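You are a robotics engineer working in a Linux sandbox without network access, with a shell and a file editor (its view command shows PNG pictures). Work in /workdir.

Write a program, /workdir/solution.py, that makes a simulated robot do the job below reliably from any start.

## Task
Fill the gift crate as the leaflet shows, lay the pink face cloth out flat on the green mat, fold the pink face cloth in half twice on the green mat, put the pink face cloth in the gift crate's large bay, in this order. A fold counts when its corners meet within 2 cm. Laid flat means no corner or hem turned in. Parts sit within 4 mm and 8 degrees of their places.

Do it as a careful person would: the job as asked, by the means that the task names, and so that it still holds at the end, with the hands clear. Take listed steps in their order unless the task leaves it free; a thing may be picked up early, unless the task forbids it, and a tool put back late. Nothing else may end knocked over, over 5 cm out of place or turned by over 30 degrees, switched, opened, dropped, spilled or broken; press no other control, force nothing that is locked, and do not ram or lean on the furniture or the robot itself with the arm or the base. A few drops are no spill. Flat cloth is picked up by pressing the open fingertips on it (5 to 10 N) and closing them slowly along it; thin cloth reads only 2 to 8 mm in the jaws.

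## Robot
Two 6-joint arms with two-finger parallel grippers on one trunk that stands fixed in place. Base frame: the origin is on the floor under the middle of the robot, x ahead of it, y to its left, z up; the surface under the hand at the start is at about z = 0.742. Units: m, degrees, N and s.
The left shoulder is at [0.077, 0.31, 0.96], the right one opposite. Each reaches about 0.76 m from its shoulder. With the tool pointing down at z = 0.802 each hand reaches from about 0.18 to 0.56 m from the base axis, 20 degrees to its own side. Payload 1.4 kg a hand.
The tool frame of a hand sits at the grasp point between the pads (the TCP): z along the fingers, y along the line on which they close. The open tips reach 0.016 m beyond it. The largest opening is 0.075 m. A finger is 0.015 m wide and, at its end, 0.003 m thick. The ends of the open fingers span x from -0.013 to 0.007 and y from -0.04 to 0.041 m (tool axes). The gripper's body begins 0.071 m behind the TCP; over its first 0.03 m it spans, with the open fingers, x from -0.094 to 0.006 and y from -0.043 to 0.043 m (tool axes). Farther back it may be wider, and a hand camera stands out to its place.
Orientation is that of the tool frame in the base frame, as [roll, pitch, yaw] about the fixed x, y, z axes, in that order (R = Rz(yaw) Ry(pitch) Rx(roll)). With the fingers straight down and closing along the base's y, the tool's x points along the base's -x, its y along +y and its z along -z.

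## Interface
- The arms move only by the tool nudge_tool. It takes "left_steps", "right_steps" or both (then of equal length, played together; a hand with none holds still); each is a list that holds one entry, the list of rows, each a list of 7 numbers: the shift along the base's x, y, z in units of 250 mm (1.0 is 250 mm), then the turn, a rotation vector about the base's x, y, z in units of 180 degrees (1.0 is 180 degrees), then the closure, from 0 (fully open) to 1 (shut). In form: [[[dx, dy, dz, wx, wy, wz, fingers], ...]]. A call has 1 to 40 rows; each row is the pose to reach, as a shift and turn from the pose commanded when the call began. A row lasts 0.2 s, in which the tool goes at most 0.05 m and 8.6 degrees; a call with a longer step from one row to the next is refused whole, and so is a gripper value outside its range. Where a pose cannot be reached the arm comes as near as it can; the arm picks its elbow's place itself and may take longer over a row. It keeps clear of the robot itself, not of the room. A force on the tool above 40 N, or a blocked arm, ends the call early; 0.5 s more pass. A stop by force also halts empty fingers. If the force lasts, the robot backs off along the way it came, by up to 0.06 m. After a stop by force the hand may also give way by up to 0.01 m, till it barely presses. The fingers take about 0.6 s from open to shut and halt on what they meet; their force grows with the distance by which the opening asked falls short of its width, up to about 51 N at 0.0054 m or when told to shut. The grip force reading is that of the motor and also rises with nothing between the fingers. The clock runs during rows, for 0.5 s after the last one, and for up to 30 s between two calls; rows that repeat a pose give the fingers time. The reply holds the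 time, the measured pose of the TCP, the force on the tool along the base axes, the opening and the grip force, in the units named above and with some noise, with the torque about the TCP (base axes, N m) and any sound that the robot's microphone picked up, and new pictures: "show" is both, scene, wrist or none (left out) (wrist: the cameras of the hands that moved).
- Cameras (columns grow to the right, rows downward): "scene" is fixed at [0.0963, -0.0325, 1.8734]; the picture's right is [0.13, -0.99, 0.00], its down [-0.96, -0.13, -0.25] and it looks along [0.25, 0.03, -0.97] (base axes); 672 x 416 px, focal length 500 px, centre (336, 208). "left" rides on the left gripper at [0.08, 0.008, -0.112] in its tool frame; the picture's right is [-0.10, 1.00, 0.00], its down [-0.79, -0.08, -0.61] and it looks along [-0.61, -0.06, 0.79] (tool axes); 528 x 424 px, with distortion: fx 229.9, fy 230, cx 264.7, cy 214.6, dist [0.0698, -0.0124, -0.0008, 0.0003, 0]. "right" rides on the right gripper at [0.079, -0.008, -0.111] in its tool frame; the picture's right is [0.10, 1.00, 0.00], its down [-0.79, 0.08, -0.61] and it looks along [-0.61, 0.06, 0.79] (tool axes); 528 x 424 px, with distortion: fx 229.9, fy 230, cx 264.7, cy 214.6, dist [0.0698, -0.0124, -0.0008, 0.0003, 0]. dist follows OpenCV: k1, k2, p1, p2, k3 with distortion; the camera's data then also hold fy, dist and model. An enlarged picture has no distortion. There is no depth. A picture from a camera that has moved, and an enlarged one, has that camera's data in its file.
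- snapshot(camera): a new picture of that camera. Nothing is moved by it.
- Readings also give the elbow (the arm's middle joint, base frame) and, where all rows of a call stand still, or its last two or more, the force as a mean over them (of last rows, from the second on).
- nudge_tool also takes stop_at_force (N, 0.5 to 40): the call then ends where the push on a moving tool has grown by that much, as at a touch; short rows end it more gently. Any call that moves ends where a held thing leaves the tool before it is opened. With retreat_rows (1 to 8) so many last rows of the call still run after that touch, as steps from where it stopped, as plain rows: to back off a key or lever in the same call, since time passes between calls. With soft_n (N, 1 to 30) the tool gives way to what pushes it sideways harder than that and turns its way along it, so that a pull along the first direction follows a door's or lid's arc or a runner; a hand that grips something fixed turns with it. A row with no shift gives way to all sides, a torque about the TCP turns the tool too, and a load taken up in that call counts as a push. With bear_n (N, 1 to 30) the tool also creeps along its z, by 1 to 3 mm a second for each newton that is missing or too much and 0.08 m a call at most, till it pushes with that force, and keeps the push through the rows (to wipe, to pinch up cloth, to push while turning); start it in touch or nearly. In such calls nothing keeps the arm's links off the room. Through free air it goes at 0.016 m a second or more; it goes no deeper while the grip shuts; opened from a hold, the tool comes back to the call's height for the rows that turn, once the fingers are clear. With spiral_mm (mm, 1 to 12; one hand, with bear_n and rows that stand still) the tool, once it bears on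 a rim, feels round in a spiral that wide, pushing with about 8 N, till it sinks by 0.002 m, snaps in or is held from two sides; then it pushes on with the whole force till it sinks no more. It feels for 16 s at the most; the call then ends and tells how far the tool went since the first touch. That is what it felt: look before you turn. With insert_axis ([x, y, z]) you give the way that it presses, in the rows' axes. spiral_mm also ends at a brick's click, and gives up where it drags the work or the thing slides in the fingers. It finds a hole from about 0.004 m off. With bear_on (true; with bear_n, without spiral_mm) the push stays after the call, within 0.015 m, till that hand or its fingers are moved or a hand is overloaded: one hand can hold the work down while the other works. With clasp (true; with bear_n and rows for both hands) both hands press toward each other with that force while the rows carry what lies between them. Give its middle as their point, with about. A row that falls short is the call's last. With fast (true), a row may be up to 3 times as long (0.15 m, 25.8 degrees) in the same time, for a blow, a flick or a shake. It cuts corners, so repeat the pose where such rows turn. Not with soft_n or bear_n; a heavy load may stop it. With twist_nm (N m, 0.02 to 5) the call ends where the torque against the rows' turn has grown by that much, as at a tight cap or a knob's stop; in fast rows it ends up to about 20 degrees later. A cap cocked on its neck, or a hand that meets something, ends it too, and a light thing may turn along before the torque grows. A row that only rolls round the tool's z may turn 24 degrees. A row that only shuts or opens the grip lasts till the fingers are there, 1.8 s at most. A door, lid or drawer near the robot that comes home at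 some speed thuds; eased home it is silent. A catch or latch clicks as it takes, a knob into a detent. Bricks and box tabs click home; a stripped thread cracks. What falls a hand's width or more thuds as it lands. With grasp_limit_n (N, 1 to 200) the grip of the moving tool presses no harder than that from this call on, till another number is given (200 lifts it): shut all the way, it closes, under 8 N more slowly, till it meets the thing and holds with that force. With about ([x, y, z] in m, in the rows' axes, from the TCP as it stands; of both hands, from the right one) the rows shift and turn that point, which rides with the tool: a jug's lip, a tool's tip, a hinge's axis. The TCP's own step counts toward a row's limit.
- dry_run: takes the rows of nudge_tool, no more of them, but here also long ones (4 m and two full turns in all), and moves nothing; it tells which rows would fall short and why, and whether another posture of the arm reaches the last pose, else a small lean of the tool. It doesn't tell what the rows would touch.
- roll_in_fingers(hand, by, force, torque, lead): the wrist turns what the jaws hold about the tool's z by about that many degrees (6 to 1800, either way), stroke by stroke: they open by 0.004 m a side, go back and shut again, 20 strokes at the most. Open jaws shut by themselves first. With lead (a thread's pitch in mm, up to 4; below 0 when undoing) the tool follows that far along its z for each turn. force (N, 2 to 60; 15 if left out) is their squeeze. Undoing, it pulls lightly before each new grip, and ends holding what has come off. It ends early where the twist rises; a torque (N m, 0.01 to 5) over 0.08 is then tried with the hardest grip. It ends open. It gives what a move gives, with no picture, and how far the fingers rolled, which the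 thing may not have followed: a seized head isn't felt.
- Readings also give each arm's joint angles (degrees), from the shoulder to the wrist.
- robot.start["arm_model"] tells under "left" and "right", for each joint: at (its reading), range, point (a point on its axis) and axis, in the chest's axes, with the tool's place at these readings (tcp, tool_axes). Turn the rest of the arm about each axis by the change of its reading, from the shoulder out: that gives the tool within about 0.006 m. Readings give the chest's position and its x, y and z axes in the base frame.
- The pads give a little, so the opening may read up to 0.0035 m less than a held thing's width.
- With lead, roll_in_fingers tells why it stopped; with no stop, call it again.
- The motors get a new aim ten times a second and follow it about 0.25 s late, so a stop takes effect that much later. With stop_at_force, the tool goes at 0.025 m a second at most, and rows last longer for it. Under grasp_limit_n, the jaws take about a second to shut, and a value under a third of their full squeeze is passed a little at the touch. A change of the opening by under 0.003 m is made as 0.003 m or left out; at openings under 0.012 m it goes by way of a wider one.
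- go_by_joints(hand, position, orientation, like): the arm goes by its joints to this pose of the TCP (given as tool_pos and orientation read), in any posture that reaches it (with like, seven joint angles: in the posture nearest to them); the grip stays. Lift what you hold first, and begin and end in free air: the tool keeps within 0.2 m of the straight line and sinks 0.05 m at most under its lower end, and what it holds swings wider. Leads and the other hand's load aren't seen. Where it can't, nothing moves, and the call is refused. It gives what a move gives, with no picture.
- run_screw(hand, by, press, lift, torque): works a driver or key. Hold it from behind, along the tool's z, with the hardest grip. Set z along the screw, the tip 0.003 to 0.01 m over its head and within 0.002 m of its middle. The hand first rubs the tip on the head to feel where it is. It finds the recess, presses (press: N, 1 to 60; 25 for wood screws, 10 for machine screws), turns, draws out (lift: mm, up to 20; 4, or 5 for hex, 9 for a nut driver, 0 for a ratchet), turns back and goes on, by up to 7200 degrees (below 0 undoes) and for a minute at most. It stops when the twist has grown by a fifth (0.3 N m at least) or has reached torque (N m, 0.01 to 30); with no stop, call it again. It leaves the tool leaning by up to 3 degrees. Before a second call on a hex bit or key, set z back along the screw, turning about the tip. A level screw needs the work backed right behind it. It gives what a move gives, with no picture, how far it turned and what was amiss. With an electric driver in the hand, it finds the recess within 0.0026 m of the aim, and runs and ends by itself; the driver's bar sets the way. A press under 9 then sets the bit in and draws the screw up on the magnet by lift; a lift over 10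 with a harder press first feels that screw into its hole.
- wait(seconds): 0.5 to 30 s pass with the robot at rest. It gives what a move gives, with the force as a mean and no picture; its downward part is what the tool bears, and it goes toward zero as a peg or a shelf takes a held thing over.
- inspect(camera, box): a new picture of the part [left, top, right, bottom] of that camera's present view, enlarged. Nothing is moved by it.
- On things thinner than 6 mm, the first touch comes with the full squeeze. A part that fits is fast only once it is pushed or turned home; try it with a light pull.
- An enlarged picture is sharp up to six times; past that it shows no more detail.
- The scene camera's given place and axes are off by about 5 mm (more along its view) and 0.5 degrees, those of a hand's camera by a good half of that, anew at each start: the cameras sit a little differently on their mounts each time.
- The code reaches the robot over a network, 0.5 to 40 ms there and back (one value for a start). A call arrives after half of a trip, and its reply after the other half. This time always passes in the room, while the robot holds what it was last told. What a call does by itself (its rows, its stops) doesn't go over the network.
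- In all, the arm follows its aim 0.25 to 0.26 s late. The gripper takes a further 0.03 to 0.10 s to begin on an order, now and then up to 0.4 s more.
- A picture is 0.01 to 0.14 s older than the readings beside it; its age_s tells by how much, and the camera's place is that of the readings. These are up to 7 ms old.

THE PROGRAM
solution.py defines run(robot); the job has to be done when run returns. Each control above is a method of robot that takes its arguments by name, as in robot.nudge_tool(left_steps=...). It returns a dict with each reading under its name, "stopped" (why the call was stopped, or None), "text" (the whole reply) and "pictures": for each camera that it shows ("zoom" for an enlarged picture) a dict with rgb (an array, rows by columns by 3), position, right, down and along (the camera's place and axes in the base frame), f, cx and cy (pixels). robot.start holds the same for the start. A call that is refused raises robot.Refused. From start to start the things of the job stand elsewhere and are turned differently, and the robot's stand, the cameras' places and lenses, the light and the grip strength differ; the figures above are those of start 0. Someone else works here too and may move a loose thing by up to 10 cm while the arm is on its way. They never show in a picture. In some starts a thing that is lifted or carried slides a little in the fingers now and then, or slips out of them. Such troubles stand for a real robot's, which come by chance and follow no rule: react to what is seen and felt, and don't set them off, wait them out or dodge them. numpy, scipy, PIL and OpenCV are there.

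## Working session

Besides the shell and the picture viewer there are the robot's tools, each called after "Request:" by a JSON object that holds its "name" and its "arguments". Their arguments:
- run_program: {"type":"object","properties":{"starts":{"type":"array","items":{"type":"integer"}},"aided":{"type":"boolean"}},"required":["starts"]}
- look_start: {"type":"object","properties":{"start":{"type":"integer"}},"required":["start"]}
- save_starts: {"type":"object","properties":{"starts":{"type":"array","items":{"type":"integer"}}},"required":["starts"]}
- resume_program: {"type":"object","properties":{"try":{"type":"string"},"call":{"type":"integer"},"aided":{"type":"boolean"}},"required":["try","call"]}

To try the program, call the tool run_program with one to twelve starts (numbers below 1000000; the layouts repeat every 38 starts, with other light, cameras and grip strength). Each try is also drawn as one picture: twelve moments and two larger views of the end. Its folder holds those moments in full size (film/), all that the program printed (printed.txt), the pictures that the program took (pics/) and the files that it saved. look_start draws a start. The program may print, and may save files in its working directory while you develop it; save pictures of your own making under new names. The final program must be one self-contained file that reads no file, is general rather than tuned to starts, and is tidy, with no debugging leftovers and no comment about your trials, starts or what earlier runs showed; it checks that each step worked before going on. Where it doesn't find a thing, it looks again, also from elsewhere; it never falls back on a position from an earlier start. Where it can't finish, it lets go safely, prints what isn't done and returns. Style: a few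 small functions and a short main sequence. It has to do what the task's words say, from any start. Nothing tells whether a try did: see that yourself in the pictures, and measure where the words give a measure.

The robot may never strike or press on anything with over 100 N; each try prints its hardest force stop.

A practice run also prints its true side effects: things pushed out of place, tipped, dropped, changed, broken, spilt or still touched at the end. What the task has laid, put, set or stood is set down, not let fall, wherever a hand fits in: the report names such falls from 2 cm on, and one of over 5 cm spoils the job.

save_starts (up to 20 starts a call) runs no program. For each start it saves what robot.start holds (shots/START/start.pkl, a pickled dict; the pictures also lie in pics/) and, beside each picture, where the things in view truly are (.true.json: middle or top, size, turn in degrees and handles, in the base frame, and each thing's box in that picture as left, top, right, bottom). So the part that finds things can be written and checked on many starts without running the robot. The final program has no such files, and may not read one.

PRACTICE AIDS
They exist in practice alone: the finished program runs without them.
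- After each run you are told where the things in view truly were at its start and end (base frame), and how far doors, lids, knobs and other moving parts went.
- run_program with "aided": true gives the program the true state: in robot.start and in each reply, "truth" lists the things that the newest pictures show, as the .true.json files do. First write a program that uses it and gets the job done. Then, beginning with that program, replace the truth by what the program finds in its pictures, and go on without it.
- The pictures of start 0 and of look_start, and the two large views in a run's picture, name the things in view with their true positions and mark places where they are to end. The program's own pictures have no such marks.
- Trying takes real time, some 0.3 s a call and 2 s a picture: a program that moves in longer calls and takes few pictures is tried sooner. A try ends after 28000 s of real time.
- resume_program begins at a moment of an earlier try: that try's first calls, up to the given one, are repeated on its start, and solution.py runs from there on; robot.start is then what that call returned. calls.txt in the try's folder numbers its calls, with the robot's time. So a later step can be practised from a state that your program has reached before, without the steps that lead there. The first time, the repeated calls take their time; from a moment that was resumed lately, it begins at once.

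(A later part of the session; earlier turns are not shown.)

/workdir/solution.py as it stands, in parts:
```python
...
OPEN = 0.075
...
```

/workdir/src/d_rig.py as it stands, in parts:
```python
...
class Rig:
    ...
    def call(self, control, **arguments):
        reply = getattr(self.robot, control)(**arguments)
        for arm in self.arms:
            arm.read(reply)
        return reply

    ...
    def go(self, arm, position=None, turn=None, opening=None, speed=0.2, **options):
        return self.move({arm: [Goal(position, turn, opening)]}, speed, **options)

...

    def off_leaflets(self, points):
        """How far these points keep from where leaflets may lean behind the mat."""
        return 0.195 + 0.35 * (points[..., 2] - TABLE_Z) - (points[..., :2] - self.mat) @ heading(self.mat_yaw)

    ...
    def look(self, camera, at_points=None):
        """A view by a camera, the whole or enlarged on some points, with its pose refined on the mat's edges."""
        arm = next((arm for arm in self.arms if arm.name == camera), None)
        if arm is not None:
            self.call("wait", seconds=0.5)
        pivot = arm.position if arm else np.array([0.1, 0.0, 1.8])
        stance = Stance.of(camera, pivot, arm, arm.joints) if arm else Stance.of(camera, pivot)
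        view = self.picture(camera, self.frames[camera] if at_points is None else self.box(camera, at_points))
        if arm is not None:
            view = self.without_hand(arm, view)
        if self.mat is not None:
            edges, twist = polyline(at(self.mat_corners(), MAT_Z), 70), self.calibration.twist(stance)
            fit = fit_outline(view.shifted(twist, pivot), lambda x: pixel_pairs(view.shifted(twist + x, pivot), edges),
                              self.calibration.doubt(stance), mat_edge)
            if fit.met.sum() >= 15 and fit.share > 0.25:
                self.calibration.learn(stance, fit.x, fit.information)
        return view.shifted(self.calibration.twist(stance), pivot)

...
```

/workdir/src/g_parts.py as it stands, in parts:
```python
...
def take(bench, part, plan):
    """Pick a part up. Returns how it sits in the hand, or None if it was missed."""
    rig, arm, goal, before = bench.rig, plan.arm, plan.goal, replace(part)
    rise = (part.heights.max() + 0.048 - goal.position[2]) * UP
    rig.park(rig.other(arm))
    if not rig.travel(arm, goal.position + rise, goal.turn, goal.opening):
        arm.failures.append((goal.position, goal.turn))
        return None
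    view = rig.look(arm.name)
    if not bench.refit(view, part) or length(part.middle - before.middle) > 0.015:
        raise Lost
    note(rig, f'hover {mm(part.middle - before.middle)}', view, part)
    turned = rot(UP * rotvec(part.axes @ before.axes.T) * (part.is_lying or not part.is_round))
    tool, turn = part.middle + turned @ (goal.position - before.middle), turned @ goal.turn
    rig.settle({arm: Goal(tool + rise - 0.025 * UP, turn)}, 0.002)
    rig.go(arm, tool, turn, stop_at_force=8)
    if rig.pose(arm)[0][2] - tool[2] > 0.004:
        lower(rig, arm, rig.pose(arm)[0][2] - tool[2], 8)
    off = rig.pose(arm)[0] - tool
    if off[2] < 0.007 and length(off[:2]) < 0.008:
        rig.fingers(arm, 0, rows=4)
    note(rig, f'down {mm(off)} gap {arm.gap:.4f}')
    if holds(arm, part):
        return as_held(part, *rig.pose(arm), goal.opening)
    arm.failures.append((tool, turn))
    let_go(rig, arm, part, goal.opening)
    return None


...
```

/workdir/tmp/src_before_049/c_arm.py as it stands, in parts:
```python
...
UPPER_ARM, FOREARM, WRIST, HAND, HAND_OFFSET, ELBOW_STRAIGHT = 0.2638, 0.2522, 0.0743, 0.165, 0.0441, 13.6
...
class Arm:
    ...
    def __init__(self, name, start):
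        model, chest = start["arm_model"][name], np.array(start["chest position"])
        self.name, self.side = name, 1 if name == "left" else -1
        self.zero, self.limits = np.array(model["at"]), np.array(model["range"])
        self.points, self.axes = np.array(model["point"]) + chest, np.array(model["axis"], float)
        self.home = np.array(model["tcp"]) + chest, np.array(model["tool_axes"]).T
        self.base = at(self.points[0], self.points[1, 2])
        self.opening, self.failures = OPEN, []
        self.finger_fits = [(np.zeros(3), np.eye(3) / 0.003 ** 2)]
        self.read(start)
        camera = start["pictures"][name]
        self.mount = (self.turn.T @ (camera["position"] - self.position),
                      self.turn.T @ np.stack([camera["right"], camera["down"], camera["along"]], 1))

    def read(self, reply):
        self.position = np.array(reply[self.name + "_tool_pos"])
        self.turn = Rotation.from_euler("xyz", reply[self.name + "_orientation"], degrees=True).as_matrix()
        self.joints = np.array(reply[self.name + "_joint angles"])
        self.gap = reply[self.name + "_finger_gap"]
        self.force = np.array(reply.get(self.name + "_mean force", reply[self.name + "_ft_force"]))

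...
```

```bash
cd /workdir && python3 - <<'E'
def sub(f,a,b):
    s=open(f).read(); assert s.count(a)==1,(f,a,s.count(a)); open(f,'w').write(s.replace(a,b))
sub('src/c_arm.py','''        self.opening, self.failures = OPEN, []
''','''        self.opening, self.failures, self.joints = OPEN, [], self.zero
''')
sub('src/c_arm.py','''        self.joints = np.array(reply[self.name + "_joint angles"])
''','''        elbow, self.joints = self.joints[3], np.array(reply[self.name + "_joint angles"])
        self.has_swung = min(elbow, self.joints[3]) < ELBOW_STRAIGHT + 25 and abs(self.joints[3] - elbow) > 3
''')
sub('src/d_rig.py','''    def off_leaflets(self''','''    def steady(self, arm):
        """Let a hand come to rest, which takes longer after its elbow has swung near full stretch."""
        self.call("wait", seconds=2.5 if arm.has_swung else 0.5)

    def off_leaflets(self''')
sub('src/d_rig.py','''        if arm is not None:
            self.call("wait", seconds=0.5)
''','''        if arm is not None:
            self.steady(arm)
''')
sub('src/g_parts.py','''> 0.015:
        raise Lost
''','''> 0.015:
        arm.failures.append((goal.position, goal.turn))
        raise Lost
''')
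sub('src/g_parts.py','''    rig.go(arm, tool, turn, stop_at_force=8)
''','''    if arm.has_swung:
        rig.steady(arm)
    rig.go(arm, tool, turn, stop_at_force=8)
''')
E
./clean.sh; cat src/j_main.py; cp solution.py tmp/sol_054.py
```

```text
unused []
unused local finger_edge {'_outside'}
unused local fold_toward_robot {'_misses'}
unused local fold_to_the_right {'_misses'}
unused local put_in_bay {'_misses'}
166:    r, g, b = np.moveaxis(np.log(np.maximum(rgb, 0) + 4), -1, 0)
2239 solution.py


# ---------------------------------------------------------------- the job

CLOTH_STEPS = (spread, fold_toward_robot, fold_to_the_right, put_in_bay, shake_out)
LAYERS = (1, 1, 2, 4, 4)  # of the cloth, after so many steps
WITHIN = {2: 0.02, 3: 0.018, 4: 0.0185}  # how far apart its corners may be seen then
STOWED, SPOILED = 4, -1


def set_things_down(rig):
    """Lower what a hand still holds till it rests, and let it go."""
    for arm in rig.arms:
        if arm.opening == 0:
            lower(rig, arm, tips_of(rig, arm)[2] - MAT_Z - 0.005)
            rig.fingers(arm, OPEN, rows=4)
            rig.shift(arm, 0.08 * UP)


def steps_done(bench, cloth, hoped, before, leeway):
    """How many steps the cloth shows as done, where so many are hoped for."""
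    rig, crate = bench.rig, bench.crate
    if hoped == SPOILED:
        return SPOILED
    if hoped < 2:
        return int(cloth.is_flat() and length(cloth.middle - folding_place(rig)) < 0.035)
    in_bay = (abs((at(cloth.outline, RIM_Z) - crate.position) @ crate.axes[:, :2] - BAY) < BAY_SIZE / 2 + 0.004).all()
    done = hoped if in_bay else min(hoped, 3)
    if not in_bay and rig.off_mat(cloth.outline).max() > 0.005:
        return SPOILED
    return done if fold_error(rig, cloth, LAYERS[done], before) < WITHIN[done] + leeway else SPOILED


def fold_and_stow(bench):
    """Spread the cloth, fold it twice and lay it in the bay. It is looked at after each step, and begun anew if need be."""
    rig, expected = bench.rig, rectangle((0.25, 0.3), bench.rig.mat)
    done = misses = spreads = restarts = 0
    cloth = None
    while restarts < 6 and misses < 10 and spreads < 20:
        before = cloth.stacks[0] if done >= 3 and not misses else None
        cloth = see_cloth(rig, LAYERS[done], expected)
        hoped, done = done, steps_done(bench, cloth, done, before, min(0.0015 * restarts, 0.005))
        restarts += done == SPOILED != hoped
        note_stage(bench, cloth, done)
        if done == STOWED:
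            return
        if done == 0 and spreads % 4 == 3 and cloth.area < 0.85 * CLOTH ** 2:
            done = SPOILED
        if done == 3:
            check_crate(bench)
        try:
            expected = CLOTH_STEPS[done](bench, cloth, misses)
        except Caught:
            set_things_down(rig)
            expected = None
        if expected is None:
            misses, expected = misses + 1, cloth.frame(0)
        else:
            misses, spreads, done = 0, spreads + 1 if done < 1 else 0, done + 1
    raise Trouble("the cloth does not lie as it should")


def run(robot):
    rig = Rig(robot)
    bench = Bench(rig)
    steps = [("finding the mat and the crate", find_things), ("filling the crate", fill_crate),
             ("folding the cloth and laying it in the bay", fold_and_stow), ("checking the crate", check_crate)]
    for number, (_, step) in enumerate(steps):
        try:
            step(bench)
        except Exception as trouble:
            print(f"Not done: {'; '.join(name for name, _ in steps[number:])} ({trouble}).")
            set_things_down(rig)
            break
    for arm in rig.arms:
        rig.park(arm)
```

Request:
{"name": "run_program", "arguments": {"starts": [85,103,111,94,84,93,77,102,108,80,89,98], "aided": false}}

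```text
start 85: the program ran to its end; ended at 1440 s after 710 calls; force stops 0; side effects: none; picture: runs/054_start85/film.png
truly, at the start (base frame, m): soap dish middle [0.24, 0.313, 0.751], turned -13.0 degrees; round soap middle [0.482, 0.246, 0.753], turned 59.0 degrees; bath oil vial middle [0.689, 0.262, 0.776], turned -5.0 degrees; salt jar middle [0.618, 0.141, 0.773], turned 86.0 degrees; pink face cloth middle [0.418, -0.018, 0.762], its own corners [[0.422, 0.049, 0.745], [0.362, -0.03, 0.745], [0.447, -0.151, 0.745], [0.501, 0.052, 0.746]], 34% lying open; green mat top [0.383, 0.025, 0.742], turned 90.0 degrees; gift crate's large bay top [0.402, -0.3, 0.745], turned 90.0 degrees; yellow cap middle [0.262, 0.491, 0.753], turned -90.0 degrees; pink cap middle [0.262, 0.45, 0.753], turned -90.0 degrees; green cap middle [0.303, 0.491, 0.753], turned -90.0 degrees; yellow cap middle [0.303, 0.45, 0.753], turned -90.0 degrees; green cap middle [0.262, 0.409, 0.753], turned -90.0 degrees; yellow cap middle [0.303, 0.409, 0.753], turned -90.0 degrees; pink cap middle [0.344, 0.491, 0.753], turned -90.0 degrees; cap tray middle [0.303, 0.45, 0.744], turned -90.0 degrees; green cap middle [0.344, 0.45, 0.753], turned -90.0 degrees
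truly, at the end (base frame, m): soap dish middle [0.294, 0.134, 0.77], turned -74.0 degrees; round soap middle [0.482, 0.246, 0.753], turned 59.0 degrees; bath oil vial middle [0.689, 0.262, 0.776], turned -5.0 degrees; salt jar middle [0.618, 0.141, 0.773], turned 86.0 degrees; pink face cloth middle [0.418, -0.018, 0.762], its own corners [[0.422, 0.049, 0.745], [0.362, -0.03, 0.745], [0.447, -0.151, 0.745], [0.501, 0.052, 0.746]], 34% lying open; gift crate's large bay top [0.402, -0.3, 0.745], turned 90.0 degrees; yellow cap middle [0.262, 0.491, 0.753], turned -90.0 degrees; green cap middle [0.303, 0.491, 0.753], turned -90.0 degrees; lavender soap middle [0.318, -0.495, 0.752], turned -86.0 degrees; pink cap middle [0.262, 0.45, 0.753], turned -90.0 degrees; brown soap box left front ear middle [0.271, -0.609, 0.741], turned to 0.0 degrees (shut 90.0, open 0.0); pink cap middle [0.344, 0.491, 0.753], turned -90.0 degrees; yellow cap middle [0.303, 0.45, 0.753], turned -90.0 degrees; cap tray middle [0.303, 0.45, 0.744], turned -90.0 degrees; green cap middle [0.344, 0.45, 0.753], turned -90.0 degrees; green cap middle [0.262, 0.409, 0.753], turned -90.0 degrees
truly, parts that move: brown soap box left front ear turns from 90 (shut) to 0 (open) degrees: 0 at the start, 0 to 0 on the way, 0 at the end; brown soap box left side turns from 90 (shut) to 0 (open) degrees: 0 at the start, 0 to 0 on the way, 0 at the end; brown soap box wall top turns from 90 (shut) to 0 (open) degrees: 0 at the start, 0 to 0 on the way, 0 at the end; brown soap box inner wall turns from 90 (shut) to 0 (open) degrees: 0 at the start, 0 to 0 on the way, 0 at the end; brown soap box front wall turns from 90 (shut) to 0 (open) degrees: -0 at the start, -0 to -0 on the way, -0 at the end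; brown soap box left back ear turns from 90 (shut) to 0 (open) degrees: 0 at the start, 0 to 0 on the way, 0 at the end
Not done: filling the crate; folding the cloth and laying it in the bay; checking the crate (the soap dish is not in its place).

start 103: the program ran to its end; ended at 787 s after 496 calls; force stops 0; side effects: none; picture: runs/054_start103/film.png
truly, at the start (base frame, m): soap dish middle [0.494, 0.304, 0.751], turned -80.0 degrees; round soap middle [0.356, 0.231, 0.752], turned -76.0 degrees; bath oil vial middle [0.426, 0.264, 0.776], turned -132.0 degrees; salt jar middle [0.225, 0.239, 0.773], turned -41.0 degrees; pink face cloth middle [0.313, -0.004, 0.764], its own corners [[0.333, 0.067, 0.746], [0.261, 0.009, 0.745], [0.324, -0.141, 0.745], [0.392, 0.061, 0.748]], 34% lying open; green mat top [0.333, -0.025, 0.742], turned 90.0 degrees; gift crate's large bay top [0.352, -0.35, 0.745], turned 90.0 degrees; pink cap middle [0.294, 0.359, 0.753], turned -90.0 degrees; yellow cap middle [0.253, 0.359, 0.753], turned -90.0 degrees; display sign middle [0.408, 0.4, 0.78], turned -90.0 degrees; green cap middle [0.294, 0.4, 0.753], turned -90.0 degrees; green cap middle [0.212, 0.359, 0.753], turned -90.0 degrees; sign rest middle [0.408, 0.4, 0.749], turned -90.0 degrees; yellow cap middle [0.253, 0.4, 0.753], turned -90.0 degrees; cap tray middle [0.253, 0.4, 0.744], turned -90.0 degrees; pink cap middle [0.212, 0.4, 0.753], turned -90.0 degrees
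truly, at the end (base frame, m): soap dish middle [0.241, -0.305, 0.769], turned 90.0 degrees; round soap middle [0.242, -0.303, 0.793], turned -59.0 degrees; bath oil vial middle [0.24, -0.371, 0.794], turned 82.0 degrees; salt jar middle [0.24, -0.418, 0.791], turned 59.0 degrees; pink face cloth middle [0.38, -0.351, 0.757], its own corners [[0.316, -0.405, 0.766], [0.316, -0.41, 0.748], [0.32, -0.419, 0.752], [0.322, -0.42, 0.758]], 26% lying open; green mat top [0.333, -0.025, 0.742], turned 90.0 degrees; gift crate's large bay top [0.38, -0.351, 0.745], turned 90.0 degrees; lavender soap middle [0.268, -0.545, 0.752], turned -86.0 degrees; green cap middle [0.253, 0.441, 0.753], turned -90.0 degrees; yellow cap middle [0.212, 0.441, 0.753], turned -90.0 degrees; pink cap middle [0.294, 0.441, 0.753], turned -90.0 degrees; lip balm display middle [0.363, 0.6, 0.782], turned -90.0 degrees; yellow cap middle [0.253, 0.4, 0.753], turned -90.0 degrees; pink cap middle [0.212, 0.4, 0.753], turned -90.0 degrees; brown soap box left front ear middle [0.221, -0.659, 0.741], turned to 0.0 degrees (shut 90.0, open 0.0); green cap middle [0.294, 0.4, 0.753], turned -90.0 degrees
truly, parts that move: brown soap box left side turns from 90 (shut) to 0 (open) degrees: 0 at the start, 0 to 0 on the way, 0 at the end; brown soap box left back ear turns from 90 (shut) to 0 (open) degrees: 0 at the start, 0 to 0 on the way, 0 at the end; brown soap box left front ear turns from 90 (shut) to 0 (open) degrees: 0 at the start, 0 to 0 on the way, 0 at the end; brown soap box front wall turns from 90 (shut) to 0 (open) degrees: -0 at the start, -0 to -0 on the way, -0 at the end; brown soap box back wall turns from 90 (shut) to 0 (open) degrees: -0 at the start, -0 to -0 on the way,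 -0 at the end; brown soap box left lid wing turns from 90 (shut) to 0 (open) degrees: 0 at the start, 0 to 0 on the way, 0 at the end; brown soap box inner wall turns from 90 (shut) to 0 (open) degrees: 0 at the start, 0 to 0 on the way, 0 at the end; brown soap box wall top turns from 90 (shut) to 0 (open) degrees: 0 at the start, 0 to 0 on the way, 0 at the end

start 111: the program ran to its end; ended at 1115 s after 619 calls; force stops 0; side effects: none; picture: runs/054_start111/film.png
truly, at the start (base frame, m): soap dish middle [0.218, 0.165, 0.753], turned 101.0 degrees; round soap middle [0.328, 0.178, 0.752], turned -138.0 degrees; bath oil vial middle [0.238, 0.246, 0.776], turned -34.0 degrees; salt jar middle [0.619, 0.105, 0.773], turned 94.0 degrees; pink face cloth middle [0.334, -0.07, 0.763], its own corners [[0.318, 0.0, 0.745], [0.282, -0.097, 0.745], [0.399, -0.192, 0.745], [0.375, 0.025, 0.747]], 34% lying open; green mat top [0.333, -0.075, 0.742], turned 90.0 degrees; gift crate's large bay top [0.352, -0.4, 0.745], turned 90.0 degrees; pink cap middle [0.294, 0.309, 0.753], turned -90.0 degrees; yellow cap middle [0.253, 0.309, 0.753], turned -90.0 degrees; green cap middle [0.212, 0.309, 0.753], turned -90.0 degrees; gift crate middle [0.308, -0.4, 0.756], turned -90.0 degrees; display sign middle [0.408, 0.35, 0.78], turned -90.0 degrees; green cap middle [0.294, 0.35, 0.753], turned -90.0 degrees; yellow cap middle [0.253, 0.35, 0.753], turned -90.0 degrees; cap tray middle [0.253, 0.35, 0.744], turned -90.0 degrees; sign rest middle [0.408, 0.35, 0.749], turned -90.0 degrees
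truly, at the end (base frame, m): soap dish middle [0.242, -0.353, 0.769], turned -90.0 degrees; round soap middle [0.243, -0.353, 0.793], turned -169.0 degrees; bath oil vial middle [0.241, -0.419, 0.794], turned -169.0 degrees; salt jar middle [0.241, -0.466, 0.791], turned -147.0 degrees; pink face cloth middle [0.387, -0.407, 0.758], its own corners [[0.322, -0.468, 0.758], [0.322, -0.47, 0.751], [0.317, -0.458, 0.748], [0.318, -0.459, 0.77]], 25% lying open; green mat top [0.333, -0.075, 0.742], turned 90.0 degrees; gift crate's large bay top [0.381, -0.399, 0.745], turned 90.0 degrees; lavender soap middle [0.268, -0.595, 0.752], turned -86.0 degrees; yellow cap middle [0.212, 0.391, 0.753], turned -90.0 degrees; green cap middle [0.253, 0.391, 0.753], turned -90.0 degrees; lip balm display middle [0.363, 0.55, 0.782], turned -90.0 degrees; pink cap middle [0.294, 0.391, 0.753], turned -90.0 degrees; charcoal soap middle [0.378, -0.6, 0.752], turned -95.0 degrees; pink cap middle [0.212, 0.35, 0.753], turned -90.0 degrees; yellow cap middle [0.253, 0.35, 0.753], turned -90.0 degrees; brown soap box left front ear middle [0.221, -0.709, 0.741], turned to 0.0 degrees (shut 90.0, open 0.0)
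truly, parts that move: brown soap box left front ear turns from 90 (shut) to 0 (open) degrees: 0 at the start, 0 to 0 on the way, 0 at the end; brown soap box left side turns from 90 (shut) to 0 (open) degrees: 0 at the start, 0 to 0 on the way, 0 at the end; brown soap box left back ear turns from 90 (shut) to 0 (open) degrees: 0 at the start, 0 to 0 on the way, 0 at the end; brown soap box front wall turns from 90 (shut) to 0 (open) degrees: -0 at the start, -0 to -0 on the way, -0 at the end; brown soap box inner wall turns from 90 (shut) to 0 (open) degrees: 0 at the start, 0 to 0 on the way, 0 at the end; brown soap box left lid wing turns from 90 (shut) to 0 (open) degrees: 0 at the start, 0 to 0 on the way, 0 at the end; brown soap box back wall turns from 90 (shut) to 0 (open) degrees: -0 at the start, -0 to -0 on the way, -0 at the end; brown soap box lid turns from 90 (shut) to 0 (open) degrees: 0 at the start, 0 to 0 on the way, 0 at the end

start 94: the program ran to its end; ended at 1622 s after 845 calls; force stops 0; side effects: none; picture: runs/054_start94/film.png
truly, at the start (base frame, m): soap dish middle [0.285, 0.319, 0.753], turned -90.0 degrees; round soap middle [0.373, 0.355, 0.752], turned -11.0 degrees; bath oil vial middle [0.442, 0.358, 0.776], turned 106.0 degrees; salt jar middle [0.548, 0.42, 0.773], turned -90.0 degrees; pink face cloth middle [0.399, 0.1, 0.763], its own corners [[0.378, 0.166, 0.746], [0.356, 0.067, 0.745], [0.483, -0.007, 0.745], [0.445, 0.198, 0.746]], 34% lying open; green mat top [0.383, 0.075, 0.742], turned 90.0 degrees; gift crate's large bay top [0.402, -0.25, 0.745], turned 90.0 degrees; pink cap middle [0.344, 0.459, 0.753], turned -90.0 degrees; yellow cap middle [0.303, 0.459, 0.753], turned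 -90.0 degrees; green cap middle [0.261, 0.459, 0.753], turned -90.0 degrees; green cap middle [0.344, 0.5, 0.753], turned -90.0 degrees; yellow cap middle [0.303, 0.5, 0.753], turned -90.0 degrees; pink cap middle [0.261, 0.5, 0.753], turned -90.0 degrees; cap tray middle [0.303, 0.5, 0.744], turned -90.0 degrees; display sign middle [0.458, 0.5, 0.78], turned -90.0 degrees; gift crate middle [0.358, -0.25, 0.756], turned -90.0 degrees
truly, at the end (base frame, m): soap dish middle [0.264, -0.204, 0.769], turned -90.0 degrees; round soap middle [0.264, -0.204, 0.793], turned -103.0 degrees; bath oil vial middle [0.262, -0.269, 0.794], turned -46.0 degrees; salt jar middle [0.263, -0.316, 0.791], turned 78.0 degrees; pink face cloth middle [0.407, -0.255, 0.758], its own corners [[0.343, -0.313, 0.767], [0.337, -0.312, 0.749], [0.353, -0.323, 0.751], [0.341, -0.315, 0.758]], 26% lying open; green mat top [0.383, 0.075, 0.742], turned 90.0 degrees; gift crate's large bay top [0.402, -0.25, 0.745], turned 90.0 degrees; yellow cap middle [0.261, 0.542, 0.753], turned -90.0 degrees; pink cap middle [0.261, 0.5, 0.753], turned -90.0 degrees; green cap middle [0.303, 0.542, 0.753], turned -90.0 degrees; green cap middle [0.261, 0.459, 0.753], turned -90.0 degrees; yellow cap middle [0.303, 0.5, 0.753], turned -90.0 degrees; brown soap box left front ear middle [0.272, -0.559, 0.741], turned to 0.0 degrees (shut 90.0, open 0.0); yellow cap middle [0.303, 0.459, 0.753], turned -90.0 degrees; cap tray middle [0.303, 0.5, 0.744], turned -90.0 degrees; pink cap middle [0.344, 0.542, 0.753], turned -90.0 degrees
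truly, parts that move: brown soap box left front ear turns from 90 (shut) to 0 (open) degrees: 0 at the start, 0 to 0 on the way, 0 at the end; brown soap box left side turns from 90 (shut) to 0 (open) degrees: 0 at the start, 0 to 0 on the way, 0 at the end; brown soap box inner wall turns from 90 (shut) to 0 (open) degrees: 0 at the start, 0 to 0 on the way, 0 at the end; brown soap box wall top turns from 90 (shut) to 0 (open) degrees: 0 at the start, 0 to 0 on the way, 0 at the end; brown soap box front wall turns from 90 (shut) to 0 (open) degrees: -0 at the start, -0 to -0 on the way, -0 at the end; brown soap box left back ear turns from 90 (shut) to 0 (open) degrees: 0 at the start, 0 to 0 on the way, 0 at the end; brown soap box back wall turns from 90 (shut) to 0 (open) degrees: -0 at the start, -0 to -0 on the way, -0 at the end; brown soap box left lid wing turns from 90 (shut) to 0 (open) degrees: 0 at the start, 0 to 0 on the way, 0 at the end

start 84: the program ran to its end; ended at 2240 s after 1168 calls; force stops 7, the hardest at 45 N; side effects: none; picture: runs/054_start84/film.png
truly, at the start (base frame, m): soap dish middle [0.407, 0.204, 0.753], turned 116.0 degrees; round soap middle [0.756, 0.125, 0.752], turned -179.0 degrees; bath oil vial middle [0.496, 0.268, 0.776], turned -126.0 degrees; salt jar middle [0.567, 0.231, 0.773], turned 65.0 degrees; pink face cloth middle [0.471, -0.034, 0.761], its own corners [[0.468, 0.029, 0.748], [0.404, -0.033, 0.745], [0.483, -0.179, 0.745], [0.564, 0.024, 0.749]], 38% lying open; green mat top [0.483, -0.025, 0.742], turned 90.0 degrees; gift crate's large bay top [0.502, -0.35, 0.745], turned 90.0 degrees; yellow cap middle [0.362, 0.441, 0.753], turned -90.0 degrees; pink cap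 middle [0.362, 0.4, 0.753], turned -90.0 degrees; green cap middle [0.362, 0.359, 0.753], turned -90.0 degrees; green cap middle [0.403, 0.441, 0.753], turned -90.0 degrees; yellow cap middle [0.403, 0.4, 0.753], turned -90.0 degrees; yellow cap middle [0.403, 0.359, 0.753], turned -90.0 degrees; cap tray middle [0.403, 0.4, 0.744], turned -90.0 degrees; pink cap middle [0.444, 0.441, 0.753], turned -90.0 degrees; green cap middle [0.444, 0.4, 0.753], turned -90.0 degrees
truly, at the end (base frame, m): soap dish middle [0.362, -0.299, 0.769], turned 90.0 degrees; round soap middle [0.361, -0.299, 0.793], turned 150.0 degrees; bath oil vial middle [0.361, -0.366, 0.794], turned 53.0 degrees; salt jar middle [0.362, -0.413, 0.791], turned -45.0 degrees; pink face cloth middle [0.5, -0.348, 0.758], its own corners [[0.436, -0.411, 0.748], [0.445, -0.413, 0.771], [0.444, -0.419, 0.758], [0.45, -0.423, 0.753]], 27% lying open; green mat top [0.483, -0.025, 0.742], turned 90.0 degrees; gift crate's large bay top [0.501, -0.345, 0.745], turned 90.0 degrees; yellow cap middle [0.362, 0.441, 0.753], turned -90.0 degrees; pink cap middle [0.362, 0.4, 0.753], turned -90.0 degrees; green cap middle [0.403, 0.441, 0.753], turned -90.0 degrees; lavender soap middle [0.418, -0.545, 0.752], turned -86.0 degrees; brown soap box left front ear middle [0.371, -0.659, 0.741], turned to 0.0 degrees (shut 90.0, open 0.0); green cap middle [0.362, 0.359, 0.753], turned -90.0 degrees; yellow cap middle [0.403, 0.4, 0.753], turned -90.0 degrees; cap tray middle [0.403, 0.4, 0.744], turned -90.0 degrees; pink cap middle [0.444, 0.441, 0.753], turned -90.0 degrees
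truly, parts that move: brown soap box left front ear turns from 90 (shut) to 0 (open) degrees: 0 at the start, 0 to 0 on the way, 0 at the end; brown soap box inner wall turns from 90 (shut) to 0 (open) degrees: 0 at the start, 0 to 0 on the way, 0 at the end; brown soap box wall top turns from 90 (shut) to 0 (open) degrees: 0 at the start, 0 to 0 on the way, 0 at the end; brown soap box left side turns from 90 (shut) to 0 (open) degrees: 0 at the start, 0 to 0 on the way, 0 at the end; brown soap box front wall turns from 90 (shut) to 0 (open) degrees: -0 at the start, -0 to -0 on the way, -0 at the end; brown soap box left back ear turns from 90 (shut) to 0 (open) degrees: 0 at the start, 0 to 0 on the way, 0 at the end

start 93: the program ran to its end; ended at 1621 s after 816 calls; force stops 0; side effects: none; picture: runs/054_start93/film.png
truly, at the start (base frame, m): soap dish middle [0.352, 0.176, 0.751], turned 83.0 degrees; round soap middle [0.468, 0.21, 0.752], turned -113.0 degrees; bath oil vial middle [0.755, 0.208, 0.776], turned -47.0 degrees; salt jar middle [0.564, 0.199, 0.773], turned -94.0 degrees; pink face cloth middle [0.503, -0.048, 0.763], its own corners [[0.476, 0.022, 0.745], [0.451, -0.078, 0.745], [0.579, -0.166, 0.745], [0.528, 0.049, 0.746]], 35% lying open; green mat top [0.483, -0.075, 0.742], turned 90.0 degrees; gift crate's large bay top [0.502, -0.4, 0.745], turned 90.0 degrees; yellow cap middle [0.361, 0.392, 0.753], turned -90.0 degrees; pink cap middle [0.361, 0.35, 0.753], turned -90.0 degrees; green cap middle [0.403, 0.392, 0.753], turned -90.0 degrees; yellow cap middle [0.403, 0.35, 0.753], turned -90.0 degrees; green cap middle [0.361, 0.309, 0.753], turned -90.0 degrees; cap tray middle [0.403, 0.35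, 0.744], turned -90.0 degrees; pink cap middle [0.444, 0.392, 0.753], turned -90.0 degrees; yellow cap middle [0.403, 0.309, 0.753], turned -90.0 degrees; green cap middle [0.444, 0.35, 0.753], turned -90.0 degrees
truly, at the end (base frame, m): soap dish middle [0.363, -0.352, 0.769], turned -90.0 degrees; round soap middle [0.361, -0.352, 0.793], turned 66.0 degrees; bath oil vial middle [0.361, -0.418, 0.794], turned 44.0 degrees; salt jar middle [0.361, -0.465, 0.791], turned -139.0 degrees; pink face cloth middle [0.502, -0.406, 0.757], its own corners [[0.438, -0.473, 0.757], [0.44, -0.462, 0.768], [0.438, -0.462, 0.748], [0.441, -0.474, 0.75]], 26% lying open; green mat top [0.483, -0.075, 0.742], turned 90.0 degrees; gift crate's large bay top [0.501, -0.399, 0.745], turned 90.0 degrees; yellow cap middle [0.361, 0.392, 0.753], turned -90.0 degrees; lavender soap middle [0.418, -0.595, 0.752], turned -86.0 degrees; green cap middle [0.403, 0.392, 0.753], turned -90.0 degrees; pink cap middle [0.361, 0.35, 0.753], turned -90.0 degrees; brown soap box left front ear middle [0.372, -0.709, 0.741], turned to 0.0 degrees (shut 90.0, open 0.0); mint lip balm middle [0.422, 0.704, 0.776], turned -40.0 degrees; yellow cap middle [0.403, 0.35, 0.753], turned -90.0 degrees; gift crate middle [0.457, -0.399, 0.756], turned -90.0 degrees; pink cap middle [0.444, 0.392, 0.753], turned -90.0 degrees
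truly, parts that move: brown soap box left front ear turns from 90 (shut) to 0 (open) degrees: 0 at the start, 0 to 0 on the way, 0 at the end; brown soap box inner wall turns from 90 (shut) to 0 (open) degrees: 0 at the start, 0 to 0 on the way, 0 at the end; brown soap box left side turns from 90 (shut) to 0 (open) degrees: 0 at the start, 0 to 0 on the way, 0 at the end; brown soap box wall top turns from 90 (shut) to 0 (open) degrees: 0 at the start, 0 to 0 on the way, 0 at the end; brown soap box left back ear turns from 90 (shut) to 0 (open) degrees: 0 at the start, 0 to 0 on the way, 0 at the end; brown soap box front wall turns from 90 (shut) to 0 (open) degrees: -0 at the start, -0 to -0 on the way, -0 at the end

start 77: the program ran to its end; ended at 874 s after 558 calls; force stops 0; side effects: none; picture: runs/054_start77/film.png
truly, at the start (base frame, m): soap dish middle [0.284, 0.406, 0.751], turned 164.0 degrees; round soap middle [0.631, 0.337, 0.752], turned 53.0 degrees; bath oil vial middle [0.45, 0.37, 0.776], turned 106.0 degrees; salt jar middle [0.522, 0.416, 0.773], turned -43.0 degrees; pink face cloth middle [0.4, 0.176, 0.764], its own corners [[0.397, 0.252, 0.748], [0.355, 0.16, 0.745], [0.445, 0.049, 0.745], [0.462, 0.257, 0.747]], 32% lying open; green mat top [0.383, 0.125, 0.742], turned 90.0 degrees; gift crate's large bay top [0.402, -0.2, 0.745], turned 90.0 degrees; green cap middle [0.262, 0.509, 0.753], turned -90.0 degrees; pink cap middle [0.262, 0.55, 0.753], turned -90.0 degrees; yellow cap middle [0.262, 0.591, 0.753], turned -90.0 degrees; yellow cap middle [0.303, 0.509, 0.753], turned -90.0 degrees; yellow cap middle [0.303, 0.55, 0.753], turned -90.0 degrees; gift crate middle [0.358, -0.2, 0.756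], turned -90.0 degrees; green cap middle [0.303, 0.591, 0.753], turned -90.0 degrees; cap tray middle [0.303, 0.55, 0.744], turned -90.0 degrees; pink cap middle [0.344, 0.509, 0.753], turned -90.0 degrees
truly, at the end (base frame, m): soap dish middle [0.262, -0.154, 0.769], turned -90.0 degrees; round soap middle [0.261, -0.155, 0.793], turned 12.0 degrees; bath oil vial middle [0.26, -0.22, 0.794], turned -178.0 degrees; salt jar middle [0.261, -0.267, 0.791], turned -60.0 degrees; pink face cloth middle [0.403, -0.209, 0.757], its own corners [[0.339, -0.262, 0.766], [0.335, -0.264, 0.748], [0.338, -0.274, 0.752], [0.344, -0.275, 0.757]], 27% lying open; green mat top [0.383, 0.125, 0.742], turned 90.0 degrees; gift crate's large bay top [0.4, -0.2, 0.745], turned 90.0 degrees; pink cap middle [0.262, 0.55, 0.753], turned -90.0 degrees; green cap middle [0.262, 0.509, 0.753], turned -90.0 degrees; yellow cap middle [0.262, 0.591, 0.753], turned -90.0 degrees; yellow cap middle [0.303, 0.55, 0.753], turned -90.0 degrees; yellow cap middle [0.303, 0.509, 0.753], turned -90.0 degrees; green cap middle [0.303, 0.591, 0.753], turned -90.0 degrees; cap tray middle [0.303, 0.55, 0.744], turned -90.0 degrees; brown soap box left front ear middle [0.271, -0.509, 0.741], turned to 0.0 degrees (shut 90.0, open 0.0); green cap middle [0.344, 0.55, 0.753], turned -90.0 degrees
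truly, parts that move: brown soap box left front ear turns from 90 (shut) to 0 (open) degrees: 0 at the start, 0 to 0 on the way, 0 at the end; brown soap box inner wall turns from 90 (shut) to 0 (open) degrees: 0 at the start, 0 to 0 on the way, 0 at the end; brown soap box wall top turns from 90 (shut) to 0 (open) degrees: 0 at the start, 0 to 0 on the way, 0 at the end; brown soap box front wall turns from 90 (shut) to 0 (open) degrees: -0 at the start, -0 to -0 on the way, -0 at the end; brown soap box left side turns from 90 (shut) to 0 (open) degrees: 0 at the start, 0 to 0 on the way, 0 at the end; brown soap box right front ear turns from 90 (shut) to 0 (open) degrees: 0 at the start, 0 to 0 on the way, 0 at the end; brown soap box left back ear turns from 90 (shut) to 0 (open) degrees: 0 at the start, 0 to 0 on the way, 0 at the end; brown soap box left lid wing turns from 90 (shut) to 0 (open) degrees: 0 at the start, 0 to 0 on the way, 0 at the end

start 102: the program ran to its end; ended at 820 s after 512 calls; force stops 0; side effects: none; picture: runs/054_start102/film.png
truly, at the start (base frame, m): soap dish middle [0.288, 0.154, 0.751], turned -63.0 degrees; round soap middle [0.462, 0.164, 0.752], turned -104.0 degrees; bath oil vial middle [0.537, 0.155, 0.776], turned -88.0 degrees; salt jar middle [0.625, 0.129, 0.773], turned 112.0 degrees; pink face cloth middle [0.417, -0.149, 0.763], its own corners [[0.401, -0.074, 0.745], [0.367, -0.175, 0.745], [0.477, -0.273, 0.745], [0.464, -0.055, 0.747]], 34% lying open; green mat top [0.433, -0.125, 0.742], turned 90.0 degrees; gift crate's large bay top [0.452, -0.45, 0.745], turned 90.0 degrees; yellow cap middle [0.312, 0.341, 0.753], turned -90.0 degrees; green cap middle [0.353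, 0.341, 0.753], turned -90.0 degrees; pink cap middle [0.312, 0.3, 0.753], turned -90.0 degrees; pink cap middle [0.394, 0.341, 0.753], turned -90.0 degrees; yellow cap middle [0.353, 0.3, 0.753], turned -90.0 degrees; cap tray middle [0.353, 0.3, 0.744], turned -90.0 degrees; green cap middle [0.394, 0.3, 0.753], turned -90.0 degrees; green cap middle [0.312, 0.259, 0.753], turned -90.0 degrees; yellow cap middle [0.353, 0.259, 0.753], turned -90.0 degrees
truly, at the end (base frame, m): soap dish middle [0.312, -0.402, 0.769], turned -90.0 degrees; round soap middle [0.312, -0.403, 0.793], turned -9.0 degrees; bath oil vial middle [0.312, -0.468, 0.794], turned 16.0 degrees; salt jar middle [0.312, -0.516, 0.791], turned -121.0 degrees; pink face cloth middle [0.453, -0.451, 0.757], its own corners [[0.387, -0.509, 0.767], [0.387, -0.509, 0.748], [0.392, -0.518, 0.751], [0.391, -0.517, 0.758]], 26% lying open; green mat top [0.433, -0.125, 0.742], turned 90.0 degrees; gift crate's large bay top [0.451, -0.45, 0.745], turned 90.0 degrees; mint lip balm middle [0.372, 0.654, 0.776], turned -40.0 degrees; lavender soap middle [0.368, -0.645, 0.752], turned -86.0 degrees; gift crate middle [0.407, -0.45, 0.756], turned -90.0 degrees; yellow cap middle [0.312, 0.341, 0.753], turned -90.0 degrees; honey lip balm middle [0.372, 0.7, 0.776], turned -90.0 degrees; rose lip balm middle [0.418, 0.654, 0.776], turned -40.0 degrees; green cap middle [0.353, 0.341, 0.753], turned -90.0 degrees; brown soap box left front ear middle [0.321, -0.759, 0.741], turned to 0.0 degrees (shut 90.0, open 0.0); pink cap middle [0.312, 0.3, 0.753], turned -90.0 degrees
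truly, parts that move: brown soap box left front ear turns from 90 (shut) to 0 (open) degrees: 0 at the start, 0 to 0 on the way, 0 at the end; brown soap box left side turns from 90 (shut) to 0 (open) degrees: 0 at the start, 0 to 0 on the way, 0 at the end; brown soap box left back ear turns from 90 (shut) to 0 (open) degrees: 0 at the start, 0 to 0 on the way, 0 at the end; brown soap box inner wall turns from 90 (shut) to 0 (open) degrees: 0 at the start, 0 to 0 on the way, 0 at the end; brown soap box wall top turns from 90 (shut) to 0 (open) degrees: 0 at the start, 0 to 0 on the way, 0 at the end; brown soap box front wall turns from 90 (shut) to 0 (open) degrees: -0 at the start, -0 to -0 on the way, -0 at the end

start 108: the program ran to its end; ended at 719 s after 434 calls; force stops 0; side effects: none; picture: runs/054_start108/film.png
truly, at the start (base frame, m): soap dish middle [0.303, 0.209, 0.753], turned 100.0 degrees; round soap middle [0.448, 0.275, 0.752], turned -6.0 degrees; bath oil vial middle [0.677, 0.182, 0.776], turned 178.0 degrees; salt jar middle [0.751, 0.176, 0.773], turned -46.0 degrees; pink face cloth middle [0.46, -0.051, 0.762], its own corners [[0.451, 0.027, 0.749], [0.407, -0.066, 0.745], [0.498, -0.183, 0.745], [0.533, 0.026, 0.746]], 34% lying open; green mat top [0.433, -0.025, 0.742], turned 90.0 degrees; gift crate's large bay top [0.452, -0.35, 0.745], turned 90.0 degrees; yellow cap middle [0.311, 0.442, 0.753], turned -90.0 degrees; pink cap middle [0.311, 0.4, 0.753], turned -90.0 degrees; green cap middle [0.353, 0.442, 0.753], turned -90.0 degrees; yellow cap middle [0.353, 0.4, 0.753], turned -90.0 degrees; green cap middle [0.311, 0.359, 0.753], turned -90.0 degrees; pink cap middle [0.394, 0.442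, 0.753], turned -90.0 degrees; yellow cap middle [0.353, 0.359, 0.753], turned -90.0 degrees; cap tray middle [0.353, 0.4, 0.744], turned -90.0 degrees; green cap middle [0.394, 0.4, 0.753], turned -90.0 degrees
truly, at the end (base frame, m): soap dish middle [0.314, -0.303, 0.769], turned 90.0 degrees; round soap middle [0.313, -0.302, 0.793], turned 95.0 degrees; bath oil vial middle [0.314, -0.368, 0.794], turned -79.0 degrees; salt jar middle [0.314, -0.416, 0.791], turned 103.0 degrees; pink face cloth middle [0.452, -0.351, 0.758], its own corners [[0.389, -0.414, 0.768], [0.388, -0.409, 0.748], [0.395, -0.419, 0.751], [0.392, -0.419, 0.76]], 26% lying open; green mat top [0.433, -0.025, 0.742], turned 90.0 degrees; gift crate's large bay top [0.454, -0.349, 0.745], turned 90.0 degrees; yellow cap middle [0.311, 0.442, 0.753], turned -90.0 degrees; lavender soap middle [0.368, -0.545, 0.752], turned -86.0 degrees; green cap middle [0.353, 0.442, 0.753], turned -90.0 degrees; pink cap middle [0.311, 0.4, 0.753], turned -90.0 degrees; brown soap box left front ear middle [0.322, -0.659, 0.741], turned to 0.0 degrees (shut 90.0, open 0.0); yellow cap middle [0.353, 0.4, 0.753], turned -90.0 degrees; pink cap middle [0.394, 0.442, 0.753], turned -90.0 degrees; green cap middle [0.311, 0.359, 0.753], turned -90.0 degrees; cap tray middle [0.353, 0.4, 0.744], turned -90.0 degrees
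truly, parts that move: brown soap box left front ear turns from 90 (shut) to 0 (open) degrees: 0 at the start, 0 to 0 on the way, 0 at the end; brown soap box left side turns from 90 (shut) to 0 (open) degrees: 0 at the start, 0 to 0 on the way, 0 at the end; brown soap box inner wall turns from 90 (shut) to 0 (open) degrees: 0 at the start, 0 to 0 on the way, 0 at the end; brown soap box wall top turns from 90 (shut) to 0 (open) degrees: 0 at the start, 0 to 0 on the way, 0 at the end; brown soap box front wall turns from 90 (shut) to 0 (open) degrees: -0 at the start, -0 to -0 on the way, -0 at the end; brown soap box left back ear turns from 90 (shut) to 0 (open) degrees: 0 at the start, 0 to 0 on the way, 0 at the end; brown soap box back wall turns from 90 (shut) to 0 (open) degrees: -0 at the start, -0 to -0 on the way, -0 at the end

start 80: the program ran to its end; ended at 763 s after 482 calls; force stops 0; side effects: none; picture: runs/054_start80/film.png
truly, at the start (base frame, m): soap dish middle [0.257, 0.253, 0.751], turned 109.0 degrees; round soap middle [0.393, 0.225, 0.752], turned -92.0 degrees; bath oil vial middle [0.593, 0.218, 0.776], turned 136.0 degrees; salt jar middle [0.742, 0.125, 0.773], turned 13.0 degrees; pink face cloth middle [0.388, -0.007, 0.763], its own corners [[0.368, 0.066, 0.751], [0.338, -0.034, 0.745], [0.452, -0.13, 0.745], [0.428, 0.087, 0.747]], 34% lying open; green mat top [0.383, -0.025, 0.742], turned 90.0 degrees; gift crate's large bay top [0.402, -0.35, 0.745], turned 90.0 degrees; yellow cap middle [0.262, 0.441, 0.753], turned -90.0 degrees; green cap middle [0.303, 0.441, 0.753], turned -90.0 degrees; pink cap middle [0.262, 0.4, 0.753], turned -90.0 degrees; yellow cap middle [0.303, 0.4,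 0.753], turned -90.0 degrees; pink cap middle [0.344, 0.441, 0.753], turned -90.0 degrees; green cap middle [0.262, 0.359, 0.753], turned -90.0 degrees; green cap middle [0.344, 0.4, 0.753], turned -90.0 degrees; cap tray middle [0.303, 0.4, 0.744], turned -90.0 degrees; yellow cap middle [0.303, 0.359, 0.753], turned -90.0 degrees
truly, at the end (base frame, m): soap dish middle [0.263, -0.304, 0.769], turned -90.0 degrees; round soap middle [0.262, -0.304, 0.793], turned -137.0 degrees; bath oil vial middle [0.261, -0.37, 0.794], turned 120.0 degrees; salt jar middle [0.261, -0.417, 0.791], turned -9.0 degrees; pink face cloth middle [0.401, -0.353, 0.757], its own corners [[0.334, -0.406, 0.769], [0.339, -0.413, 0.748], [0.338, -0.42, 0.752], [0.342, -0.421, 0.759]], 26% lying open; green mat top [0.383, -0.025, 0.742], turned 90.0 degrees; gift crate's large bay top [0.401, -0.35, 0.745], turned 90.0 degrees; yellow cap middle [0.262, 0.441, 0.753], turned -90.0 degrees; lavender soap middle [0.318, -0.545, 0.752], turned -86.0 degrees; green cap middle [0.303, 0.441, 0.753], turned -90.0 degrees; pink cap middle [0.262, 0.4, 0.753], turned -90.0 degrees; pink cap middle [0.344, 0.441, 0.753], turned -90.0 degrees; yellow cap middle [0.303, 0.4, 0.753], turned -90.0 degrees; brown soap box left front ear middle [0.271, -0.659, 0.741], turned to 0.0 degrees (shut 90.0, open 0.0); cap tray middle [0.303, 0.4, 0.744], turned -90.0 degrees; green cap middle [0.344, 0.4, 0.753], turned -90.0 degrees
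truly, parts that move: brown soap box left side turns from 90 (shut) to 0 (open) degrees: 0 at the start, 0 to 0 on the way, 0 at the end; brown soap box inner wall turns from 90 (shut) to 0 (open) degrees: 0 at the start, 0 to 0 on the way, 0 at the end; brown soap box wall top turns from 90 (shut) to 0 (open) degrees: 0 at the start, 0 to 0 on the way, 0 at the end; brown soap box front wall turns from 90 (shut) to 0 (open) degrees: -0 at the start, -0 to -0 on the way, -0 at the end; brown soap box left front ear turns from 90 (shut) to 0 (open) degrees: 0 at the start, 0 to 0 on the way, 0 at the end; brown soap box left back ear turns from 90 (shut) to 0 (open) degrees: 0 at the start, 0 to 0 on the way, 0 at the end; brown soap box back wall turns from 90 (shut) to 0 (open) degrees: -0 at the start, -0 to -0 on the way, -0 at the end; brown soap box right front ear turns from 90 (shut) to 0 (open) degrees: 0 at the start, 0 to 0 on the way, 0 at the end

start 89: the program ran to its end; ended at 840 s after 519 calls; force stops 1, the hardest at 40 N; side effects: none; picture: runs/054_start89/film.png
truly, at the start (base frame, m): soap dish middle [0.196, 0.313, 0.753], turned 130.0 degrees; round soap middle [0.33, 0.342, 0.752], turned 73.0 degrees; bath oil vial middle [0.426, 0.309, 0.776], turned 99.0 degrees; salt jar middle [0.512, 0.381, 0.773], turned 44.0 degrees; pink face cloth middle [0.343, 0.135, 0.763], its own corners [[0.346, 0.21, 0.751], [0.288, 0.128, 0.745], [0.366, 0.0, 0.745], [0.409, 0.211, 0.747]], 34% lying open; green mat top [0.333, 0.075, 0.742], turned 90.0 degrees; gift crate's large bay top [0.352, -0.25, 0.745], turned 90.0 degrees; pink cap middle [0.294, 0.459, 0.753], turned -90.0 degrees; yellow cap middle [0.253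, 0.459, 0.753], turned -90.0 degrees; gift crate middle [0.308, -0.25, 0.756], turned -90.0 degrees; display sign middle [0.408, 0.5, 0.78], turned -90.0 degrees; green cap middle [0.211, 0.459, 0.753], turned -90.0 degrees; green cap middle [0.294, 0.5, 0.753], turned -90.0 degrees; sign rest middle [0.408, 0.5, 0.749], turned -90.0 degrees; yellow cap middle [0.253, 0.5, 0.753], turned -90.0 degrees; cap tray middle [0.253, 0.5, 0.744], turned -90.0 degrees
truly, at the end (base frame, m): soap dish middle [0.239, -0.206, 0.769], turned -91.0 degrees; round soap middle [0.238, -0.206, 0.793], turned 89.0 degrees; bath oil vial middle [0.238, -0.272, 0.794], turned -97.0 degrees; salt jar middle [0.238, -0.318, 0.791], turned -135.0 degrees; pink face cloth middle [0.375, -0.258, 0.757], its own corners [[0.31, -0.314, 0.769], [0.307, -0.312, 0.748], [0.308, -0.32, 0.752], [0.313, -0.325, 0.757]], 27% lying open; green mat top [0.333, 0.075, 0.742], turned 90.0 degrees; gift crate's large bay top [0.377, -0.252, 0.745], turned 90.0 degrees; green cap middle [0.253, 0.541, 0.753], turned -90.0 degrees; yellow cap middle [0.211, 0.541, 0.753], turned -90.0 degrees; yellow cap middle [0.253, 0.5, 0.753], turned -90.0 degrees; pink cap middle [0.294, 0.542, 0.753], turned -90.0 degrees; pink cap middle [0.211, 0.5, 0.753], turned -90.0 degrees; yellow cap middle [0.253, 0.459, 0.753], turned -90.0 degrees; green cap middle [0.211, 0.459, 0.753], turned -90.0 degrees; cap tray middle [0.253, 0.5, 0.744], turned -90.0 degrees; brown soap box left front ear middle [0.222, -0.559, 0.741], turned to 0.0 degrees (shut 90.0, open 0.0)
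truly, parts that move: brown soap box left front ear turns from 90 (shut) to 0 (open) degrees: 0 at the start, 0 to 0 on the way, 0 at the end; brown soap box left side turns from 90 (shut) to 0 (open) degrees: 0 at the start, 0 to 0 on the way, 0 at the end; brown soap box front wall turns from 90 (shut) to 0 (open) degrees: -0 at the start, -0 to -0 on the way, -0 at the end; brown soap box inner wall turns from 90 (shut) to 0 (open) degrees: 0 at the start, 0 to 0 on the way, 0 at the end; brown soap box left back ear turns from 90 (shut) to 0 (open) degrees: 0 at the start, 0 to 0 on the way, 0 at the end; brown soap box wall top turns from 90 (shut) to 0 (open) degrees: 0 at the start, 0 to 0 on the way, 0 at the end; brown soap box back wall turns from 90 (shut) to 0 (open) degrees: -0 at the start, -0 to -0 on the way, -0 at the end

start 98: the program ran to its end; ended at 684 s after 424 calls; force stops 0; side effects: none; picture: runs/054_start98/film.png
truly, at the start (base frame, m): soap dish middle [0.322, 0.204, 0.751], turned 158.0 degrees; round soap middle [0.475, 0.215, 0.752], turned 150.0 degrees; bath oil vial middle [0.669, 0.274, 0.776], turned 47.0 degrees; salt jar middle [0.661, 0.188, 0.773], turned 138.0 degrees; pink face cloth middle [0.401, -0.051, 0.763], its own corners [[0.37, 0.017, 0.747], [0.358, -0.083, 0.745], [0.486, -0.158, 0.745], [0.439, 0.049, 0.746]], 34% lying open; green mat top [0.433, -0.075, 0.742], turned 90.0 degrees; gift crate's large bay top [0.452, -0.4, 0.745], turned 90.0 degrees; yellow cap middle [0.311, 0.392, 0.753], turned -90.0 degrees; green cap middle [0.353, 0.392, 0.753], turned -90.0 degrees; pink cap middle [0.311, 0.35, 0.753], turned -90.0 degrees; yellow cap middle [0.353, 0.35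, 0.753], turned -90.0 degrees; pink cap middle [0.394, 0.392, 0.753], turned -90.0 degrees; green cap middle [0.311, 0.309, 0.753], turned -90.0 degrees; cap tray middle [0.353, 0.35, 0.744], turned -90.0 degrees; green cap middle [0.394, 0.35, 0.753], turned -90.0 degrees; yellow cap middle [0.353, 0.309, 0.753], turned -90.0 degrees
truly, at the end (base frame, m): soap dish middle [0.312, -0.353, 0.769], turned 90.0 degrees; round soap middle [0.311, -0.352, 0.793], turned -45.0 degrees; bath oil vial middle [0.311, -0.419, 0.794], turned 152.0 degrees; salt jar middle [0.311, -0.466, 0.791], turned -131.0 degrees; pink face cloth middle [0.451, -0.401, 0.757], its own corners [[0.383, -0.457, 0.769], [0.383, -0.455, 0.748], [0.384, -0.464, 0.751], [0.391, -0.468, 0.758]], 26% lying open; green mat top [0.433, -0.075, 0.742], turned 90.0 degrees; gift crate's large bay top [0.451, -0.4, 0.745], turned 90.0 degrees; lavender soap middle [0.368, -0.595, 0.752], turned -86.0 degrees; yellow cap middle [0.311, 0.392, 0.753], turned -90.0 degrees; mint lip balm middle [0.372, 0.704, 0.776], turned -40.0 degrees; gift crate middle [0.407, -0.4, 0.756], turned -90.0 degrees; green cap middle [0.353, 0.392, 0.753], turned -90.0 degrees; brown soap box left front ear middle [0.322, -0.709, 0.741], turned to 0.0 degrees (shut 90.0, open 0.0); pink cap middle [0.311, 0.35, 0.753], turned -90.0 degrees; rose lip balm middle [0.418, 0.704, 0.776], turned -40.0 degrees; honey lip balm middle [0.372, 0.75, 0.776], turned -90.0 degrees
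truly, parts that move: brown soap box left front ear turns from 90 (shut) to 0 (open) degrees: 0 at the start, 0 to 0 on the way, 0 at the end; brown soap box left side turns from 90 (shut) to 0 (open) degrees: 0 at the start, 0 to 0 on the way, 0 at the end; brown soap box inner wall turns from 90 (shut) to 0 (open) degrees: 0 at the start, 0 to 0 on the way, 0 at the end; brown soap box wall top turns from 90 (shut) to 0 (open) degrees: 0 at the start, 0 to 0 on the way, 0 at the end; brown soap box front wall turns from 90 (shut) to 0 (open) degrees: -0 at the start, -0 to -0 on the way, -0 at the end; brown soap box left back ear turns from 90 (shut) to 0 (open) degrees: 0 at the start, 0 to 0 on the way, 0 at the end
```

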